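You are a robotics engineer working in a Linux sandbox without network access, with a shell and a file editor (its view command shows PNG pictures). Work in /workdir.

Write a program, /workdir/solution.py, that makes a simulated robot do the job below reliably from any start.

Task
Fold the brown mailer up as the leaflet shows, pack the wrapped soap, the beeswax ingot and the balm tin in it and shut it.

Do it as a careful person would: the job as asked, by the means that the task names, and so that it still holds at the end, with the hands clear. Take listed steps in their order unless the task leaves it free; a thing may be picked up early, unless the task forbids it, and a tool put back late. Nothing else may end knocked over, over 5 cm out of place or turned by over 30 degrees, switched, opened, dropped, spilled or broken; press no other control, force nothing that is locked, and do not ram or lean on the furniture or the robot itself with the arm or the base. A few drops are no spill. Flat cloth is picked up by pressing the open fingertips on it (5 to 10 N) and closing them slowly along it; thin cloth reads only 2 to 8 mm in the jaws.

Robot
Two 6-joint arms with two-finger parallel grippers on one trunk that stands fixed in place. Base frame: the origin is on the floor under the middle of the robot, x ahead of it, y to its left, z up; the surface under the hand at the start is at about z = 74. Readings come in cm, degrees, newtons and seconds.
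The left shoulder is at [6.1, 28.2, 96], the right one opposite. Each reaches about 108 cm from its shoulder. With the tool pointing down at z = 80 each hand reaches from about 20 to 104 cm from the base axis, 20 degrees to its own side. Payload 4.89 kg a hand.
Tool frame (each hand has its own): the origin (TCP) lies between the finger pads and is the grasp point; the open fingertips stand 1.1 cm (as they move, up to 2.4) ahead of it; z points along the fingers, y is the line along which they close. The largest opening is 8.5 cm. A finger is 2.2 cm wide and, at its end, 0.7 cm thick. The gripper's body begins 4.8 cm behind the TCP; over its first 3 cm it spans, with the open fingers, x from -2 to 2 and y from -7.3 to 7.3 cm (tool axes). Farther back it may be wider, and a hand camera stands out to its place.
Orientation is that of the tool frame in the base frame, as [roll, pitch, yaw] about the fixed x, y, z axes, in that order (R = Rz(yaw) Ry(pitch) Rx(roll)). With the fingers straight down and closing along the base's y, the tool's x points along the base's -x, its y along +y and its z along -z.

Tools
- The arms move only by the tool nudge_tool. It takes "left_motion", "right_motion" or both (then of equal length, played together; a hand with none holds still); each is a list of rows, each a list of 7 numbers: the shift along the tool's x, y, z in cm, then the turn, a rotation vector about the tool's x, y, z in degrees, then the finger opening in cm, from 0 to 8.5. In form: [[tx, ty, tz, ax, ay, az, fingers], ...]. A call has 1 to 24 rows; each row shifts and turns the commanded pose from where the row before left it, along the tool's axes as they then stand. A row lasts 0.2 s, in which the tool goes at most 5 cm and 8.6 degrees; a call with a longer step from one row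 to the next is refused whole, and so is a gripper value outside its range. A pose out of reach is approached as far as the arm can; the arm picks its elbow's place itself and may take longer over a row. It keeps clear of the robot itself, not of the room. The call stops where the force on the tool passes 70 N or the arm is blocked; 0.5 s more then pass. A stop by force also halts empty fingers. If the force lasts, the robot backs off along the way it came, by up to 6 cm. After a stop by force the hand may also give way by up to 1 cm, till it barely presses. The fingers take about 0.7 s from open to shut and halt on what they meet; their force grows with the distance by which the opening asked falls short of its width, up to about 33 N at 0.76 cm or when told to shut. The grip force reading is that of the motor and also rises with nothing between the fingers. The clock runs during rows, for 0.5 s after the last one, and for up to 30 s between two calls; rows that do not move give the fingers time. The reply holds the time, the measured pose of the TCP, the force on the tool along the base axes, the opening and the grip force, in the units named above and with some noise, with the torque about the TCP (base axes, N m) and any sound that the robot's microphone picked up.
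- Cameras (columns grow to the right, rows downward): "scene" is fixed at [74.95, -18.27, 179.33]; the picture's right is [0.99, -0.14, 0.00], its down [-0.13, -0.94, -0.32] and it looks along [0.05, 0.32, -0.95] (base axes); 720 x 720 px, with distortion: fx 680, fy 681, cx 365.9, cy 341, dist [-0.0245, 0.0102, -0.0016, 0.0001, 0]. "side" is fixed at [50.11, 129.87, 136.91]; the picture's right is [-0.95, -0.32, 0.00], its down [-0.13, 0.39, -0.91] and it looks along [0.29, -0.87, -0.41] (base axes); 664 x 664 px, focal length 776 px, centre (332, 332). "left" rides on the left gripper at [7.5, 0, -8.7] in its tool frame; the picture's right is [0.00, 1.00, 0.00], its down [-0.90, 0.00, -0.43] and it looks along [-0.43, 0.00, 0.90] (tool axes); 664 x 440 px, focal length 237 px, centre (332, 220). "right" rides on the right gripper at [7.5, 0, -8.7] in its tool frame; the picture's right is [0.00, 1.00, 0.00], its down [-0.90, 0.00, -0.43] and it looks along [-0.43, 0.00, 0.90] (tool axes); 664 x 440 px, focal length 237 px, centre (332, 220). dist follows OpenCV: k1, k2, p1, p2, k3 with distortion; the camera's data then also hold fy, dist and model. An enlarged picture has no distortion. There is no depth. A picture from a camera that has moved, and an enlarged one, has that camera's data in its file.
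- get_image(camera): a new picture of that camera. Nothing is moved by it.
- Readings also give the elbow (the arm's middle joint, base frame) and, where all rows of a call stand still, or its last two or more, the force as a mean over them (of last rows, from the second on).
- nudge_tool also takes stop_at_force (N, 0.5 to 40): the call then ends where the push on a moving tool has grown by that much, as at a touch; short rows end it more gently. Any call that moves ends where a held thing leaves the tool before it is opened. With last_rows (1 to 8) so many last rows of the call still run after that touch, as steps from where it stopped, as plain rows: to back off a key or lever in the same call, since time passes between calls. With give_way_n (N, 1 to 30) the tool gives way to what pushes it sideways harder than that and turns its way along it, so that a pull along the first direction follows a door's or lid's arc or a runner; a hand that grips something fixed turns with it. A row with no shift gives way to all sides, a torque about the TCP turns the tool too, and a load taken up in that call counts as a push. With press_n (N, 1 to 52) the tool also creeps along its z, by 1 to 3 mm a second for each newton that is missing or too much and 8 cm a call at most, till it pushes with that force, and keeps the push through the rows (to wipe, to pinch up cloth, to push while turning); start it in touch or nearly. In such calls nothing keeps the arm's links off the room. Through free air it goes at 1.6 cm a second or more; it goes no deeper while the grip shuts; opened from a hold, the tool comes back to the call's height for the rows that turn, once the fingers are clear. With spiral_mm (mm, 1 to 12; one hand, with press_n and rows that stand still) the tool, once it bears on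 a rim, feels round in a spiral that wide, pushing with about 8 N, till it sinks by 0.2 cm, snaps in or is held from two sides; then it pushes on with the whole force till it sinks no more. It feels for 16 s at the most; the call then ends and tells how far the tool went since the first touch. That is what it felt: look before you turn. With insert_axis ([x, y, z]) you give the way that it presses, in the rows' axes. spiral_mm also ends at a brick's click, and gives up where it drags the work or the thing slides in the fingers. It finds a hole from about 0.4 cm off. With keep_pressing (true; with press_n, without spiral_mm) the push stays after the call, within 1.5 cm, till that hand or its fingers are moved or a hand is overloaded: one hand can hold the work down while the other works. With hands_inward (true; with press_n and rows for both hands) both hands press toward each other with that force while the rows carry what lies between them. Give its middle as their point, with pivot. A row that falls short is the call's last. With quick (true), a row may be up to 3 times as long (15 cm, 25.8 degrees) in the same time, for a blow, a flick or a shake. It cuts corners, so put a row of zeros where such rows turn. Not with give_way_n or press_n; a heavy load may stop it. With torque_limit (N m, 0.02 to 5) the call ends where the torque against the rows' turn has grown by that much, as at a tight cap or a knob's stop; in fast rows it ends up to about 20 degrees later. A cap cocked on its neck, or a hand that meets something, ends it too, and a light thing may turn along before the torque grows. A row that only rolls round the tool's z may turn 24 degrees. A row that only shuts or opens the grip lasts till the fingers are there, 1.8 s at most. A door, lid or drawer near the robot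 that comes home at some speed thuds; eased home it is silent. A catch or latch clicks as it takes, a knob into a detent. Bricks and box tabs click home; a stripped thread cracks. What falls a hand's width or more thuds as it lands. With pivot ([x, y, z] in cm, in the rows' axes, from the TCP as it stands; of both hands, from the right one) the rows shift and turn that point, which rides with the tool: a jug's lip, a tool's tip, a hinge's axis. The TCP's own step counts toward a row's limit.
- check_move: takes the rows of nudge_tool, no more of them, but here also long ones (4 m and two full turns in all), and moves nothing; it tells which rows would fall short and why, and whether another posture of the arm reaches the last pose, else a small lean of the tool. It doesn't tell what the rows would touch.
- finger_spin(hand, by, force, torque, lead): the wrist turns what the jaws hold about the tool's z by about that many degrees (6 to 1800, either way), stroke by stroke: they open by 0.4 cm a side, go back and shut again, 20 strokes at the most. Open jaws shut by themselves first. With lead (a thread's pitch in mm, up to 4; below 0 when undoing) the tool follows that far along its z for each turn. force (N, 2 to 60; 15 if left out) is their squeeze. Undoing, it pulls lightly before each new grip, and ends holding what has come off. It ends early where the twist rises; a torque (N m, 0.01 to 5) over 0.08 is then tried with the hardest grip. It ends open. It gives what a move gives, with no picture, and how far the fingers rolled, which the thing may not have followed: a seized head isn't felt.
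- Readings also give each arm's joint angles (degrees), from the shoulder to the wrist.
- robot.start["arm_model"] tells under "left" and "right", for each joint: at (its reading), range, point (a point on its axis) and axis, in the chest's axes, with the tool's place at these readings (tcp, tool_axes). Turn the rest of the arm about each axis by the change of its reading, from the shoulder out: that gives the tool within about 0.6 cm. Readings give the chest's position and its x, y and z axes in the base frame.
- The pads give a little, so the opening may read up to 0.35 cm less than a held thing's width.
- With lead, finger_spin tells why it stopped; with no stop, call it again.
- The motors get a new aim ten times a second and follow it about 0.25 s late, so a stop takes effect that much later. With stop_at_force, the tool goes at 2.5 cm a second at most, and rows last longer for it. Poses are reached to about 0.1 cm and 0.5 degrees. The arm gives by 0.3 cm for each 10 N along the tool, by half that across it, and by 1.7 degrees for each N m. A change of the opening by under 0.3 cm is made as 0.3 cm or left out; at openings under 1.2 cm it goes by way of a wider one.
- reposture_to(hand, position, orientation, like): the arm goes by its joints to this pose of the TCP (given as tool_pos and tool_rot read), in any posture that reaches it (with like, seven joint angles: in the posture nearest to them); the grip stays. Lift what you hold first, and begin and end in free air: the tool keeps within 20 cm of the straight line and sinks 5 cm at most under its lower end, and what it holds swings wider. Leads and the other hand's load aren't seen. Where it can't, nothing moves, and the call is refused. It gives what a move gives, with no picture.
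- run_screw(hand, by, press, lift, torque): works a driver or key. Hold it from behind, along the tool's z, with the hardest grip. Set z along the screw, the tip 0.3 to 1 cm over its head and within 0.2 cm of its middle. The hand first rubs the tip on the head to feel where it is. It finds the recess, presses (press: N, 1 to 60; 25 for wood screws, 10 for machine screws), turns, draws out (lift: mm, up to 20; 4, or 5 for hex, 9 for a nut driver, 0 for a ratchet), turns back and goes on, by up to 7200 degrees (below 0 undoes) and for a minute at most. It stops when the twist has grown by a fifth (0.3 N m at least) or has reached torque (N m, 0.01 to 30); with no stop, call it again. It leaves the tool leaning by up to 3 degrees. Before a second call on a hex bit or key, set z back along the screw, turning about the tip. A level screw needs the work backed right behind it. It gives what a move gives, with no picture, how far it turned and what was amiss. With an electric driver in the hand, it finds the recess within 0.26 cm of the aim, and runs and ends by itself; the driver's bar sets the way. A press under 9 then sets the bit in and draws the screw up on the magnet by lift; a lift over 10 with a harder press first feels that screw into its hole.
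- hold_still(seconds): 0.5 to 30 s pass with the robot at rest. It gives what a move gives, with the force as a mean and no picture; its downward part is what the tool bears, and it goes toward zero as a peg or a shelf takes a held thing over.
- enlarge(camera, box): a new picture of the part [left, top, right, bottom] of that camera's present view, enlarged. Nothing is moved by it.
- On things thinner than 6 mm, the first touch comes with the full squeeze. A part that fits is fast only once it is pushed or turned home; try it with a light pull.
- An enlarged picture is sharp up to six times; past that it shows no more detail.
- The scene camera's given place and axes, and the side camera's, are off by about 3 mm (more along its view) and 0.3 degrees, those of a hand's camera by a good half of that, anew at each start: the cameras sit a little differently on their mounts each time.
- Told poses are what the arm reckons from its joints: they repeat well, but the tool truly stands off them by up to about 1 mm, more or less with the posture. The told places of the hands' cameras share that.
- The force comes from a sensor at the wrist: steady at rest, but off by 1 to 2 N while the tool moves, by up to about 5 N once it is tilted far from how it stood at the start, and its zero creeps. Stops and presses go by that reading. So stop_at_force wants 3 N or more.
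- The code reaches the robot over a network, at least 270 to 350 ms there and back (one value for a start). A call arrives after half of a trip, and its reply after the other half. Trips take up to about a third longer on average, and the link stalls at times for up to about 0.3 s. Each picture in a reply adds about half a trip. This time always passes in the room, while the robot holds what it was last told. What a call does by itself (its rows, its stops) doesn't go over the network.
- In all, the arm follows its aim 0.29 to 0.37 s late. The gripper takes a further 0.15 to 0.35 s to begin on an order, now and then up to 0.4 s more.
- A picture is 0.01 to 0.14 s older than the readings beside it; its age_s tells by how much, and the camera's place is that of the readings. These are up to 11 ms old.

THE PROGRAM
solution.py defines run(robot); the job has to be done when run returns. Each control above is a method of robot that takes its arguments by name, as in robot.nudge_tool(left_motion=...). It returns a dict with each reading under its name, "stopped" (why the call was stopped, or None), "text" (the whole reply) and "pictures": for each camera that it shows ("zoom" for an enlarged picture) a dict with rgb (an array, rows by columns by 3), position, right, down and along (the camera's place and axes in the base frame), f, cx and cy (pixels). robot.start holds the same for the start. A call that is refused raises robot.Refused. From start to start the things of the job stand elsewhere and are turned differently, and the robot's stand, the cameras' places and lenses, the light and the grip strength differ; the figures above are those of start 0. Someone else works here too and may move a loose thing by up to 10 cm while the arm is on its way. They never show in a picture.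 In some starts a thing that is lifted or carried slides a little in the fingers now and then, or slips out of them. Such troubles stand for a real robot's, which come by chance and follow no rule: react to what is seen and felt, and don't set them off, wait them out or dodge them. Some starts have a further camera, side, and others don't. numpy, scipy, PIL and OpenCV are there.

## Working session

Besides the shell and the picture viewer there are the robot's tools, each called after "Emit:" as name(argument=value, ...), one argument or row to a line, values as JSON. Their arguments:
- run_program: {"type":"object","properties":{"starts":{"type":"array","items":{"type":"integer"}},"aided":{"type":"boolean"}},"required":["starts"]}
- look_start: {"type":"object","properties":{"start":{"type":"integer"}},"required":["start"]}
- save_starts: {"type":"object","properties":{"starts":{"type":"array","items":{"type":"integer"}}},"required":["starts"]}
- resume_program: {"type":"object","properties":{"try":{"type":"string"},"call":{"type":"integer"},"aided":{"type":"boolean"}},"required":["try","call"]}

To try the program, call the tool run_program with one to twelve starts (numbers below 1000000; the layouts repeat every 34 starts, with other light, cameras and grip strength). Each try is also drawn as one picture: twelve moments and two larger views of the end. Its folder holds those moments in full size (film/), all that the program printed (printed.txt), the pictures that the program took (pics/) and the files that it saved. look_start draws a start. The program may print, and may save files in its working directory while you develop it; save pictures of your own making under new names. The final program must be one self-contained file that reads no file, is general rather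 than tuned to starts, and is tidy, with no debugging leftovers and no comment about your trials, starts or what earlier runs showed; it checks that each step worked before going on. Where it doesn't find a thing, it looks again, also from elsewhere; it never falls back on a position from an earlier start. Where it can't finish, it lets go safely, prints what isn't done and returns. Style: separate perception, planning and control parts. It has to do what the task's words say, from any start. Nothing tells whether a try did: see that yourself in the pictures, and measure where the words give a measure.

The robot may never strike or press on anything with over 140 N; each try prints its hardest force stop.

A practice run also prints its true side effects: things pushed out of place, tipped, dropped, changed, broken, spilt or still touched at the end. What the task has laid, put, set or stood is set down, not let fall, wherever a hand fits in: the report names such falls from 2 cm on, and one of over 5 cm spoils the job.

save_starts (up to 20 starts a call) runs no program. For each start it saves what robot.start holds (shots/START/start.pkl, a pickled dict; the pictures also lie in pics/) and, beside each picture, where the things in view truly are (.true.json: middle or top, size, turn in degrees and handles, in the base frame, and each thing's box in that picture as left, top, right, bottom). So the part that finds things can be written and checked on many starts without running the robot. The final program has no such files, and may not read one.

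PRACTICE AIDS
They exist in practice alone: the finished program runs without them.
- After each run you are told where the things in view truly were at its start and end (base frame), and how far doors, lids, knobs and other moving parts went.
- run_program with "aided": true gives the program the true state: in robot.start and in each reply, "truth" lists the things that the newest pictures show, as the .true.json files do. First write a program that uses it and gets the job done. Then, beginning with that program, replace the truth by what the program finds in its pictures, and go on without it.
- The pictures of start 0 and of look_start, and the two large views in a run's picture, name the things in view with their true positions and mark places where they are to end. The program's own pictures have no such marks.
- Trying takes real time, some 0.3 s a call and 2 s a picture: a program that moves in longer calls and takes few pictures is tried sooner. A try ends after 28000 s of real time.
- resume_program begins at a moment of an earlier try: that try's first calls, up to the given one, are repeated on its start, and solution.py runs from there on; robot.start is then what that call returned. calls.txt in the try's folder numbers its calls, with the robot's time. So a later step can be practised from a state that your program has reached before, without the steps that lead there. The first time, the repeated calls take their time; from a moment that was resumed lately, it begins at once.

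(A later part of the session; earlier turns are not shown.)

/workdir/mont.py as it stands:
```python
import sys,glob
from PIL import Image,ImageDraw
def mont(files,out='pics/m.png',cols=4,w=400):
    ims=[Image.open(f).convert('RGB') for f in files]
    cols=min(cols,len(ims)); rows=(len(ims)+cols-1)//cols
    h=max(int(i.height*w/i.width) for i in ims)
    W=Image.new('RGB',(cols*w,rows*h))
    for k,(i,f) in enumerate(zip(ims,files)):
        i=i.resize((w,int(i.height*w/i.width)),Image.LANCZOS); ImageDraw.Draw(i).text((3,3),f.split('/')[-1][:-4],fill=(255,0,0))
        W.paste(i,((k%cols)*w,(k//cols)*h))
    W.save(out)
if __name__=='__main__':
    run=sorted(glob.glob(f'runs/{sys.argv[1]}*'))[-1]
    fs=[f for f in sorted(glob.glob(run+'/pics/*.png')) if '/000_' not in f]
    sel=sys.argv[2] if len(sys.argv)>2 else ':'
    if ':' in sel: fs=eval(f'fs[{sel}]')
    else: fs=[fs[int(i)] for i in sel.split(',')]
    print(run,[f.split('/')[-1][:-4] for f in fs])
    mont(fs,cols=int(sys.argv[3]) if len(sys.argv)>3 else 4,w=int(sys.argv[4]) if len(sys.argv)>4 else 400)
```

Emit:
resume_program(
  try="039_start33",
  call=170,
  aided=true,
)

```text
start 33: the program ran to its end; ended at 488 s after 27 calls; force stops 0; side effects: none; picture: runs/042_start33/film.png
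truly, at the start (base frame, cm): brown mailer middle [73.3, 28.8, 74.1], turned -97.0 degrees; wrapped soap middle [89.6, -13.8, 75.8], turned -15.0 degrees; brown mailer inside top [73.7, 28.8, 74.3], turned -97.0 degrees; beeswax ingot middle [87.5, -21.7, 75.7], turned -15.0 degrees; balm tin middle [85.5, -29.7, 75.7], turned -15.0 degrees; brown mailer front wall middle [63.6, 30.0, 74.1], turned to 0.0 degrees (shut 90.0, open 0.0); brown mailer right front ear middle [62.2, 17.2, 74.1], turned to -0.0 degrees (shut 90.0, open 0.0); brown mailer right outer wall middle [71.7, 15.2, 74.1], turned to 0.0 degrees (shut 90.0, open 0.0); brown mailer right wall top middle [71.3, 11.5, 74.1], turned to 0.0 degrees (shut 90.0, open 0.0); brown mailer back wall middle [83.0, 27.7, 74.1], turned to -0.0 degrees (shut 90.0, open 0.0); brown mailer right inner wall middle [70.8, 7.8, 74.1], turned to 0.0 degrees (shut 90.0, open 0.0); brown mailer left front ear middle [65.2, 42.8, 74.1], turned to -0.0 degrees (shut 90.0, open 0.0); brown mailer right back ear middle [81.4, 14.9, 74.1], turned to 0.0 degrees (shut 90.0, open 0.0); brown mailer left outer wall middle [74.9, 42.5, 74.1], turned to 0.0 degrees (shut 90.0, open 0.0); brown mailer left wall top middle [75.3, 46.2, 74.1], turned to 0.0 degrees (shut 90.0, open 0.0); brown mailer left back ear middle [84.4, 40.5, 74.1], turned to 0.0 degrees (shut 90.0, open 0.0)
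truly, at the end (base frame, cm): brown mailer middle [72.3, 22.6, 74.1], turned -106.0 degrees; wrapped soap middle [89.6, -13.8, 75.8], turned -15.0 degrees; brown mailer inside top [72.7, 22.5, 74.3], turned -106.0 degrees; beeswax ingot middle [87.5, -21.7, 75.7], turned -15.0 degrees; balm tin middle [85.5, -29.7, 75.7], turned -15.0 degrees; brown mailer right lid wing middle [70.6, 13.4, 85.0], turned to 87.1 degrees (shut 90.0, open 0.0); brown mailer left lid wing middle [75.6, 31.3, 85.0], turned to 88.4 degrees (shut 90.0, open 0.0); brown mailer tuck flap middle [69.2, 23.4, 91.3], turned to 64.9 degrees (shut 90.0, open 0.0); brown mailer right wall top middle [69.6, 12.9, 81.0], turned to 83.3 degrees (shut 90.0, open 0.0); brown mailer left wall top middle [75.0, 32.2, 81.0], turned to 87.9 degrees (shut 90.0, open 0.0); brown mailer right back ear middle [72.9, 12.0, 77.4], turned to 89.6 degrees (shut 90.0, open 0.0); brown mailer left front ear middle [71.6, 33.2, 77.4], turned to 89.6 degrees (shut 90.0, open 0.0); brown mailer right outer wall middle [69.5, 12.6, 77.6], turned to 89.6 degrees (shut 90.0, open 0.0); brown mailer right inner wall middle [69.7, 13.3, 77.7], turned to 96.0 degrees (shut 90.0, open 0.0); brown mailer left outer wall middle [75.1, 32.5, 77.6], turned to 89.6 degrees (shut 90.0, open 0.0); brown mailer left inner wall middle [74.9, 31.8, 77.6], turned to 91.5 degrees (shut 90.0, open 0.0)
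truly, parts that move: brown mailer front wall turns from 90 (shut) to 0 (open) degrees: 0 at the start, 0 to 89.6 on the way, 89.6 at the end; brown mailer right front ear turns from 90 (shut) to 0 (open) degrees: -0 at the start, -0 to 89.6 on the way, 89.6 at the end; brown mailer right outer wall turns from 90 (shut) to 0 (open) degrees: 0 at the start, 0 to 89.9 on the way, 89.6 at the end; brown mailer right wall top turns from 90 (shut) to 0 (open) degrees: 0 at the start, 0 to 84.5 on the way, 83.3 at the end; brown mailer back wall turns from 90 (shut) to 0 (open) degrees: -0 at the start, -0 to 91.1 on the way, 90.9 at the end; brown mailer right inner wall turns from 90 (shut) to 0 (open) degrees: 0 at the start, 0 to 96 on the way, 96 at the end; brown mailer left front ear turns from 90 (shut) to 0 (open) degrees: -0 at the start, -0 to 89.6 on the way, 89.6 at the end; brown mailer right back ear turns from 90 (shut) to 0 (open) degrees: 0 at the start, 0 to 89.6 on the way, 89.6 at the end
```

```bash
cd /workdir; ./lg 042 +1 250 | sed -E 's/ [LR](fear|bear|outer|inner)=[0-9.]+//g' | head -50; python3 mont.py 042 3: 4 450
```

```text
/workdir/runs/042_start33
[1] resume LOOK scene ([69.4, 22.2, 74.1], -90.0, 0) Rtop=84.5 flap=55.1 Rwing=86.7 front=89.6 back=89.2 Lwing=88.5
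[2] free wall t=430.7 | r [16.16 -4.44 13.36] F[ 0.2 -0.5 0.2] g3.25/0 p34
[3] backstop t=434.6 | r [7.03 7.54 4.94] F[0.4 1. 0.9] g0.0/24 p16
[4] to flap t=441.2 | l [ 1.2 2.66 25.43] F[0.5 0.3 0.6] g0.0/24 p3
[5] t=443.0 | l [ 5.4 3.75 22.45] F[-0. 0.8 1.3] g0.0/24 p7
[6] tuck (15, 78) t=445.3 | l [ 5.41 -0.9 19.23] F[-0.1 1.6 3.4] g0.0/24 p6
[7] LOOK side ([69.2, 22.1, 74.2], -91.0, 0) flap=75.1 Rtop=83.4 Rwing=86.7 back=91.1 lid=14.6 Lwing=88.5 front=89.6
[8] LOOK side ([69.2, 22.1, 74.2], -91.0, 0) flap=75.4 Rtop=83.4 Rwing=86.7 back=91.1 lid=14.6 Lwing=88.5 front=89.6
[9] tuck (33, 102) t=448.6 | l [ 5.43 -3.74 15.12] F[ 1.2 -0.4 4.5] g0.0/24 p5
[10] LOOK side ([69.4, 22.1, 74.1], -90.0, 0) flap=97.9 Rtop=83.4 Rwing=86.9 back=91.1 lid=32.6 front=89.6 Lwing=88.5
[11] tuck (48, 120) t=451.4 | l [ 5.48 -4.87 11.89] F[ 0. -2.5 5.3] g0.0/24 p3
[12] LOOK side ([69.4, 22.1, 74.1], -90.0, 0) flap=111.3 Rtop=83.4 Rwing=88.2 back=91.1 lid=47.3 front=89.6 Lwing=88.4
[13] tuck (60, 119) t=454.2 | l [ 5.45 -5.68 9.39] F[ 2.7 -2. 4. ] g0.0/24 p3
[14] LOOK side ([69.4, 22.1, 74.1], -90.0, 0) flap=111.3 Rtop=83.4 front=89.6 Rwing=88.4 back=91.1 lid=54.2 Lwing=88.4
[15] tuck (68, 111) t=457.0 | l [ 5.43 -6.33 7.8 ] F[ 1.3 -0.2 3. ] g0.0/24 p3
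[16] LOOK side ([69.4, 22.1, 74.1], -90.0, 0) flap=108.4 front=89.6 Rtop=83.4 Rwing=88.4 back=91.1 lid=54.3 Lwing=88.4
[17] off t=458.6 | l [ 5.43 -9.33 7.75] F[1.6 1.5 0.8] g0.0/24 p4
[18] LOOK side ([69.4, 22.1, 74.1], -91.0, 0) Rtop=83.4 front=89.6 Rwing=87.1 back=91.1 lid=28.1 flap=64.9
[19] shut t=463.6 | l [-0.09 -4.36 7.86] F[-0.3 -1.2 2.8] g0.0/24 p1
[20] LOOK side ([71.0, 22.8, 74.1], -104.0, 0) flap=99.8 front=89.6 back=90.9 Rtop=83.4 Rwing=87.6 lid=37.9 Lwing=88.4
[21] home t=466.0 | l [-0.08 -4.39 7.07] F[ 0.1 -0.9 5. ] g0.0/24 p1
[22] t=473.8 | l [-0.08 -4.39 7.06] F[ 0.4 -0.2 5.1] g0.0/24 p1
[23] LOOK side ([71.1, 22.8, 74.1], -104.0, 0) flap=103.1 front=89.6 back=90.9 Rtop=83.4 Rwing=87.9 lid=41.0 Lwing=88.4
[24] clear t=476.4 | l [-18.12 -4.08 17.61] F[0.2 0.4 0.3] g0.0/24 p-20 | r [21.02 7.67 15. ] F[0.7 0.9 0.1] g0.0/24 p6
[25] LOOK side ([72.3, 22.6, 74.1], -106.0, 0) Rwing=87.1 Lwing=88.4 flap=64.9 Rtop=83.3 Ltop=87.9
[26] t=487.6 
[27] LOOK scene ([72.3, 22.6, 74.1], -106.0, 0) Rwing=87.1 Lwing=88.4 flap=64.9 Rtop=83.3 Ltop=87.9
runs/042_start33 ['220_zoom', '222_zoom', '225_zoom', '227_zoom', '229_zoom', '231_zoom', '233_zoom', '236_zoom', '239_zoom', '241_scene']
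```

View /workdir/pics/m.png

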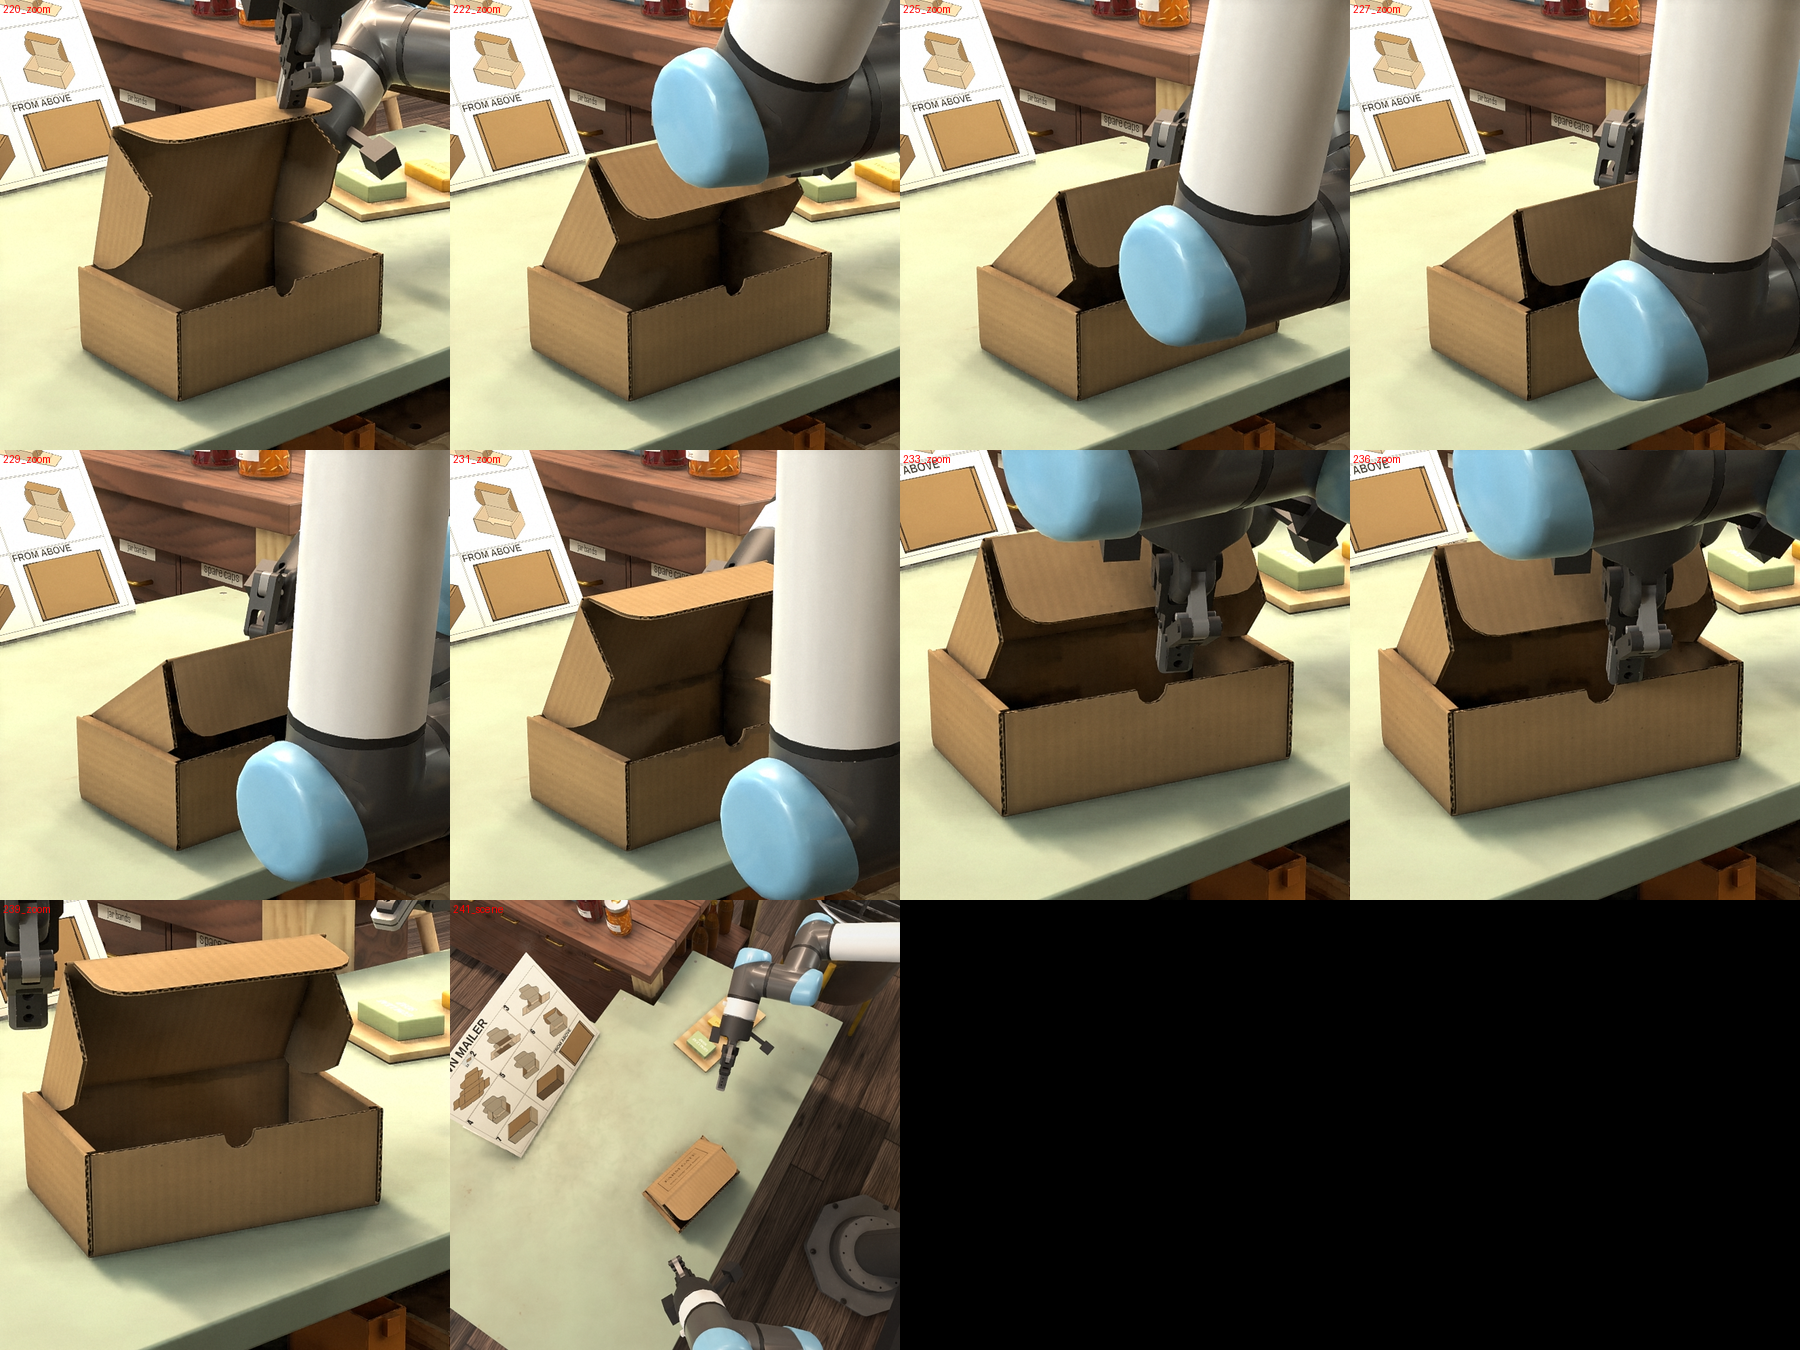

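```bash
cd /workdir; ls; ls src; cat mk; cat lg; cat src/a_geom.py
```

```text
clr.py
dev
geo.py
kin.py
lay.py
layouts.json
lg
mk
mont.py
ortho.py
pics
runs
shots
solution.py
src
start0
a_geom.py
b_ctrl.py
e10.py
e11.py
e12.py
e13.py
e14.py
e15.py
e16.py
e17.py
e18.py
e19.py
e20.py
e21.py
e22.py
e23.py
e8.py
e9.py
x_dev.py
y_steps.py
z_run.py
#!/bin/bash
cd /workdir/src; cat a_geom.py b_ctrl.py x_dev.py y_steps.py $1.py z_run.py > ../solution.py; cd ..; python3 -m py_compile solution.py && rm -rf __pycache__
#!/bin/bash
for r in /workdir/runs/$1*; do echo $r; find $r -name log.txt | xargs tail -n ${2:-+1} | sed 's/ rt=[0-9.]*//; s/brown mailer //g; s/  */ /g' | cut -c1-${3:-220}; done
import re
from collections import namedtuple

import cv2
import numpy as np
from scipy import ndimage, optimize
from scipy.spatial.transform import Rotation

# ============================================================================
# Geometry (cm, degrees)
# ============================================================================
# Box frame: origin on the table under the middle of the mailer's floor,
# u to the right, v toward the lid, z up.

U, V, UP = np.eye(3)
LEFT, RIGHT = -1, 1
HAND = {LEFT: "left", RIGHT: "right"}
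SIDES = (LEFT, RIGHT)

Pose = namedtuple("Pose", "p R gap")


def sin(deg):
    return np.sin(np.radians(deg))


def cos(deg):
    return np.cos(np.radians(deg))


def unit(vec):
    vec = np.asarray(vec, float)
    return vec / np.linalg.norm(vec)


def wrap(deg, period=360):
    return (deg + period / 2) % period - period / 2


def rot(axis, deg):
    x, y, z = unit(axis)
    K = np.array([[0, -z, y], [z, 0, -x], [-y, x, 0]])
    return np.eye(3) + sin(deg) * K + (1 - cos(deg)) * K @ K


def turn_between(R0, R1):
    """Rotation vector in degrees, in the axes of R0, that leads to R1."""
    return Rotation.from_matrix(R0.T @ R1).as_rotvec(degrees=True)


DOWNWARD = np.diag([-1.0, 1.0, -1.0])  # tool axes of a hand that points down, its camera toward the robot


def lean_and_roll(R):
    """A hand's turn from DOWNWARD: a lean (a rotation vector) after a roll about its own axis, in radians."""
    axis = np.cross(-UP, R[:, 2])
    lean = axis / max(np.linalg.norm(axis), 1e-9) * np.arccos(np.clip(-R[2, 2], -1, 1))
    rolled = (Rotation.from_rotvec(lean).as_matrix() @ DOWNWARD).T @ R
    return np.append(lean, np.arctan2(rolled[1, 0], rolled[0, 0]))


def blend(a, b, share):
    """A pose between two in the base frame; the hand rolls the way that keeps the wrist off its stop."""
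    turn = (1 - share) * lean_and_roll(a.R) + share * lean_and_roll(b.R)
    R = Rotation.from_rotvec(turn[:3]).as_matrix() @ DOWNWARD @ rot(UP, np.degrees(turn[3]))
    return Pose(a.p + share * (b.p - a.p), R, a.gap + share * (b.gap - a.gap))


def angle_between(a, b):
    """An upper bound on how far the hand turns, in degrees, as it blends from one pose to the other."""
    change = lean_and_roll(b.R) - lean_and_roll(a.R)
    return np.degrees(np.linalg.norm(change[:3]) + abs(change[3]))


def shifted(pose, by, gap=None):
    return Pose(pose.p + np.asarray(by, float), pose.R, pose.gap if gap is None else gap)


def sweep(start, end, step):
    return np.linspace(start, end, 1 + max(1, int(np.ceil(abs(end - start) / step))))


class Frame:
    """A place and a turn about the vertical."""

    def __init__(self, x, y, z, yaw):
        self.origin, self.yaw, self.R = np.array([x, y, z], float), yaw, rot(UP, yaw)

    def to_world(self, points):
        return np.asarray(points, float) @ self.R.T + self.origin

    def to_local(self, points):
        return (np.asarray(points, float) - self.origin) @ self.R

    def pose(self, local):
        return Pose(self.to_world(local.p), self.R @ local.R, local.gap)

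    def local_pose(self, pose):
        return Pose(self.to_local(pose.p), self.R.T @ pose.R, pose.gap)


def inside(polygon, points):
    """Which of the 2-D points lie in the polygon."""
    x, y = points[:, :1], points[:, 1:2]
    (x0, y0), (x1, y1) = polygon.T, np.roll(polygon, -1, 0).T
    crossing = ((y0 > y) != (y1 > y)) & (x < x0 + (y - y0) * (x1 - x0) / np.where(y1 == y0, 1, y1 - y0))
    return crossing.sum(1) % 2 == 1


def along_outline(corners, spacing, closed=True):
    corners = np.asarray(corners, float)
    ends = np.roll(corners, -1, 0) if closed else corners[1:]
    return np.vstack([np.linspace(a, b, 2 + int(np.linalg.norm(b - a) / spacing)) for a, b in zip(corners, ends)])


# ---------------------------------------------------------------- the mailer

CARD = 0.3
Panel = namedtuple("Panel", "parent hinge axis outline")


def _both_halves(right_half):
    return list(right_half) + [(-u, v) for u, v in reversed(right_half)]


def _mailer_panels():
    notch = [(1.05, -13.1), (0.9, -12.55), (0.5, -12.15)]
    ear = [(10, 6.6), (15.4, 6.6), (15.75, 6.95), (15.75, 11.3), (13.3, 12.8), (10, 12.9)]
    wing = [(9.2, 13.4), (10.4, 13.65), (11.6, 14.25), (12.7, 15.3), (13.9, 16.9), (14.95, 18.5),
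            (14.95, 22.8), (9.2, 24.9)]
    inner = [(17.81, -6.1), (24.23, -5.75), (24.23, 5.75), (17.81, 6.1)]
    table = {
        "floor": (None, (0, 0), U, _both_halves([(10.32, -6.4), (10.32, 6.4)])),
        "front": ("floor", (0, -6.4), -U, _both_halves([(10, -6.4), (10, -13.1)] + notch)),
        "back": ("floor", (0, 6.4), U, _both_halves([(10, 6.4), (10, 13.2)])),
        "lid": ("back", (0, 13.2), U, _both_halves([(9.2, 13.2), (9.2, 25.64)])),
        "flap": ("lid", (0, 25.64), U, _both_halves([(8.7, 25.64), (8.7, 30.1), (8.2, 31.3), (7.0, 31.8)])),
    }
    for s in SIDES:
        for name, parent, hinge_u, outline in (
                ("front ear", "front", 10, [(u, -v) for u, v in ear]),
                ("back ear", "back", 10, ear),
                ("outer", "floor", 10.32, [(10.32, -6.45), (17.13, -6.45), (17.13, 6.45), (10.32, 6.45)]),
                ("top", ("outer", s), 17.13, [(17.13, -6.1), (17.81, -6.1), (17.81, 6.1), (17.13, 6.1)]),
                ("inner", ("top", s), 17.81, inner),
                ("wing", "lid", 9.2, wing)):
            table[name, s] = (parent, (s * hinge_u, 0), -s * V, [(s * u, v) for u, v in outline])
    return {name: Panel(parent, np.array([*hinge, CARD / 2]), axis, np.array(outline, float))
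            for name, (parent, hinge, axis, outline) in table.items()}


PANELS = _mailer_panels()


def panel_motion(name, angles):
    """(R, t) that carries points of the flat blank to where the folded panel has them."""
    panel = PANELS[name]
    if panel.parent is None:
        return np.eye(3), np.zeros(3)
    R, t = panel_motion(panel.parent, angles)
    fold = rot(panel.axis, angles.get(name, 0))
    return R @ fold, t + R @ (panel.hinge - fold @ panel.hinge)


def panel_point(name, angles, u, v, z=CARD / 2):
    R, t = panel_motion(name, angles)
    return R @ [u, v, z] + t


# --------------------------------------------------------------- the gripper

OPEN = 8.5
PAD_HALF_WIDTH, PAD_THICKNESS, PAD_LENGTH = 1.1, 0.6, 3.7


def tip_reach(gap):
    """How far the fingertips stand ahead of the TCP; they swing forward as they close."""
    return np.sqrt(5.749 ** 2 - (gap / 2 - 0.57) ** 2) - 3.3


def finger_points(gap):
    """Points on the edges of both pads, in tool axes, from midway between the fingertips."""
    edges = [np.linspace((x, s * y, 0), (x, s * y, -PAD_LENGTH), 38)
             for s in SIDES for x in (-PAD_HALF_WIDTH, PAD_HALF_WIDTH) for y in (gap / 2, gap / 2 + PAD_THICKNESS)]
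    return np.vstack(edges)


def leaning(azimuth=0, tilt=0, closing=-U):
    """Tool axes, in the box frame, of a hand whose wrist leans by tilt toward the azimuth (0 is +u).

    The fingers close as nearly along `closing` as they can: -U puts the camera on the -v side,
    -V on the +u side and V on the -u side.
    """
    z = -np.array([sin(tilt) * cos(azimuth), sin(tilt) * sin(azimuth), cos(tilt)])
    y = unit(closing - z * (closing @ z))
    return np.column_stack([np.cross(y, z), y, z])


def tip_at(point, R, gap=0.0):
    return Pose(np.asarray(point, float) - R[:, 2] * tip_reach(gap), R, gap)


def tip_of(pose):
    return pose.p + pose.R[:, 2] * tip_reach(pose.gap)


def standing_at(u, v, z, R, gap=0.0):
    """Pose with the fingertips over (u, v) and their lowest corner at height z."""
    return tip_at([u, v, z - (finger_points(gap) @ R[2]).min()], R, gap)


def against(name, angles, u, v, R, gap=0.0, clear=0.0, face=-1):
    """Pose whose fingers touch a panel's outer (face -1) or inner (+1) side, the tips by its point (u, v)."""
    Rp, t = panel_motion(name, angles)
    points = finger_points(gap) @ (Rp.T @ R).T + [u, v, 0]
    over = points[inside(PANELS[name].outline, points), 2]
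    height = -over.max() - clear if face < 0 else CARD - over.min() + clear
    return tip_at(Rp @ [u, v, height] + t, R, gap)


def from_side(side, azimuth, tilt):
    """Tool axes of a hand that leans out to its own side, and toward +v by the azimuth; its camera is in front."""
    return leaning(90 - side * (90 - azimuth), tilt, -np.array([cos(azimuth), side * sin(azimuth), 0]))


def gripping(name, angles, u, v, away, camera, gap=0.0):
    """Pose whose fingertips pinch a panel at its point (u, v).

    `away` points from there to the wrist and `camera` to the camera's side, both as on the flat blank.
    """
    z = -unit(away)
    x = unit(camera - z * (camera @ z))
    Rp, t = panel_motion(name, angles)
    return tip_at(Rp @ [u, v, CARD / 2] + t, Rp @ np.column_stack([x, np.cross(z, x), z]), gap)


TRAY = {"front": 89, "back": 89, **{(name, s): 90 for s in SIDES for name in ("front ear", "back ear", "outer", "top", "inner")}}
```

```bash
cd /workdir; cat src/b_ctrl.py; cat src/x_dev.py; cat src/z_run.py
```

```text
# ============================================================================
# Control
# ============================================================================

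class Failure(Exception):
    """A step could not be done."""


class Arms:
    """Moves both hands through absolute poses, keeping account of what was commanded."""

    MAX_ROWS = 24
    TOUCH, GRIP_EMPTY = "as much as was asked", "held thing left the tool"

    def __init__(self, robot):
        self.robot, self.reading = robot, robot.start
        self.commanded = {s: self.measured(s)._replace(gap=float(np.clip(self.gap(s), 0, OPEN))) for s in SIDES}

    def gap(self, side):
        return self.reading[HAND[side] + "_finger_gap"]

    def force(self, side):
        return np.array(self.reading[HAND[side] + "_contact_force"])

    def measured(self, side):
        R = Rotation.from_euler("xyz", self.reading[HAND[side] + "_tool_rot"], degrees=True).as_matrix()
        return Pose(np.array(self.reading[HAND[side] + "_tool_pos"], float), R, self.gap(side))

    def move(self, paths, speed=4.5, turn=8.0, **options):
        """Play the paths ({side: poses}) together. True if a touch that was asked for ended them."""
        steps = self._steps(paths, speed, turn)
        while steps:
            stopped = self._play(steps[:self.MAX_ROWS], options)
            if not stopped:
                steps = steps[self.MAX_ROWS:]
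            elif self.TOUCH in stopped:
                return True
            elif self.GRIP_EMPTY in stopped:
                # Fingers that were pressed apart on the card spring together as they lift: go on from here.
                row = int(re.search(r"row (\d+)", stopped).group(1))
                rest = steps[min(row, len(steps)) - 1:]
                steps = self._steps({s: [step[s] for step in rest] for s in paths}, speed, turn)
            else:
                raise Failure("the arm was stopped: " + stopped)
        return False

    def _steps(self, paths, speed, turn):
        steps, now = [], {s: self.commanded[s] for s in paths}
        for i in range(max(map(len, paths.values()))):
            goal = {s: path[min(i, len(path) - 1)] for s, path in paths.items()}
            need = max(max(np.linalg.norm(goal[s].p - now[s].p) / speed,
                           angle_between(now[s], goal[s]) / turn) for s in paths)
            count = max(1, int(np.ceil(need - 1e-6)))
            steps += [{s: blend(now[s], goal[s], k / count) for s in paths} for k in range(1, count + 1)]
            now = goal
        return steps

    def _play(self, steps, options):
        tracks = {s: [self.commanded[s]] + [step[s] for step in steps] for s in steps[0]}
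        rows = {HAND[s] + "_motion": [[*map(float, a.R.T @ (b.p - a.p)), *map(float, turn_between(a.R, b.R)),
                                       float(np.clip(b.gap, 0, OPEN))] for a, b in zip(track, track[1:])]
                for s, track in tracks.items()}
        self.reading = self.robot.nudge_tool(**rows, **options)
        stopped = self.reading["stopped"]
        for s, track in tracks.items():
            if not stopped:
                self.commanded[s] = track[-1]
            elif self.TOUCH in stopped:
                self.commanded[s] = self._nearest(track, self.measured(s).p)
            else:
                self.commanded[s] = self.measured(s)._replace(gap=track[0].gap)
        if "out of reach" in self.reading["text"]:
            raise Failure("a pose was out of reach")
        return stopped

    @staticmethod
    def _nearest(track, point):
        options = []
        for a, b in zip(track, track[1:]):
            step = b.p - a.p
            options.append(blend(a, b, np.clip((point - a.p) @ step / (step @ step + 1e-12), 0, 1)))
        return min(options, key=lambda pose: np.linalg.norm(pose.p - point))


# ---- development only ----
import time
np.set_printoptions(precision=2, suppress=True, linewidth=200)
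_LOG=open('log.txt','w')
def log(*a): print(*a,file=_LOG,flush=True)
TRUE={'front wall':'front','back wall':'back','lid':'lid','tuck flap':'flap'}
for _s in SIDES:
    for _k,_n in (('front ear','front ear'),('back ear','back ear'),('outer wall','outer'),('wall top','top'),('inner wall','inner'),('lid wing','wing')): TRUE[HAND[_s]+' '+_k]=(_n,_s)
def short(k): return k if isinstance(k,str) else 'LR'[k[1]>0]+k[0].replace('front ','f').replace('back ','b')
class Spy:
    """wraps the robot: logs calls, gathers truth"""
    def __init__(s,r):
        s._r=r; s.start=r.start; s.Refused=r.Refused; s.n=0; s.T={}; s.fresh={}; s.note(r.start); s.tag=''; s.job=None; s.cams={}
    def note(s,r):
        if r.get('truth'):
            s.fresh={t['name']:t for t in r['truth']}; s.T.update(s.fresh)
    def angles(s,src=None):
        return {TRUE[k[13:]]:t['now'] for k,t in (src or s.fresh).items() if k[13:] in TRUE and 'now' in t}
    def __getattr__(s,name):
        def call(**kw):
            r=getattr(s._r,name)(**kw); s.n+=1; s.note(r)
            o=f'[{s.n}] {s.tag}'; s.tag=''
            if name in ('get_image','enlarge'):
                m=s.fresh.get('brown mailer')
                o+=f" LOOK {kw['camera']} {m and (m['centre'],m['yaw'],m['tilt'])} "+' '.join(f'{short(k)}={v}' for k,v in s.angles().items() if abs(v)>0.6) if r.get('truth') else f" LOOK {kw['camera']}"
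            elif name in ('nudge_tool','hold_still'):
                st=r['stopped'] or ''
                o+=f" t={r['clock']} {'TOUCH' if 'as much as was asked' in st else st}"
                f=getattr(s.job,'frame',None) or Frame(0,0,0,0)
                for h in ('left','right'):
                    F=np.array(r[h+'_contact_force'])
                    if h+'_motion' in kw or np.linalg.norm(F)>4:
                        R=Rotation.from_euler('xyz',r[h+'_tool_rot'],degrees=True).as_matrix(); g=r[h+'_finger_gap']
                        o+=f" | {h[0]} {f.to_local(tip_of(Pose(np.array(r[h+'_tool_pos']),R,g)))} F{np.round(F@f.R,1)} g{g}/{r[h+'_gripper_force']:.0f} p{r[h+'_joint angles'][0]:.0f}"
                ex=[l for l in r['text'].split('\n') if not l.startswith(('left_','right_','clock','chest','stopped')) and 'joints allow' not in l]
                if ex and name=='nudge_tool': o+=' '+str(ex)
            else: o+=' '+name+' '+r['text'][:600]
            log(o)
            return r
        return call
    def true_frame(s):
        m=s.T['brown mailer']; ref={'':(0,0),' front wall':(0,-6.4),' back wall':(0,6.4),' left outer wall':(-10.32,0),' right outer wall':(10.32,0)}
        A=[];Q=[]
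        for k,v in ref.items():
            t=s.fresh.get('brown mailer'+k)
            if t: A.append(v); Q.append((t.get('pivot') or t['centre'])[:2])
        yaw=m['yaw']; c=complex(*m['centre'][:2])
        if len(A)>=3:
            A=np.array(A)@[1,1j]; Q=np.array(Q)@[1,1j]; y2=np.degrees(np.angle(((Q-Q.mean())*np.conj(A-A.mean())).sum()))
            yaw=yaw+np.clip(wrap(y2-yaw),-0.5,0.5); c=Q.mean()-np.exp(1j*np.radians(yaw))*A.mean()
        return Frame(c.real,c.imag,74.0,yaw)
    def zoom(s,cam,P,size,tag=''):
        if cam not in s.cams: s.cams[cam]=(s.start.get('pictures') or {}).get(cam) or s.get_image(camera=cam)['pictures'][cam]
        c=s.cams[cam]; d=np.asarray(P)-c['position']; z=d@c['along']
        x=c['f']*(d@c['right'])/z+c['cx']; y=c['f']*(d@c['down'])/z+c['cy']; r=c['f']*size/z/2
        H,W=c['rgb'].shape[:2]; x=np.clip(x,r,W-r); y=np.clip(y,r,H-r); s.tag=tag
        return s.enlarge(camera=cam,box=[int(x-r),int(y-r),int(x+r),int(y+r)])
def run(robot):
    import traceback
    spy=Spy(robot); j=Job(spy); spy.job=j
    try: main(j)
    except Failure as e:
        log('FAIL',e,j.arms.reading['text']); print('FAIL',e); spy.get_image(camera='scene'); spy.get_image(camera='side')
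    except Exception as e:
        log(traceback.format_exc()); print('CRASH',repr(e))
```

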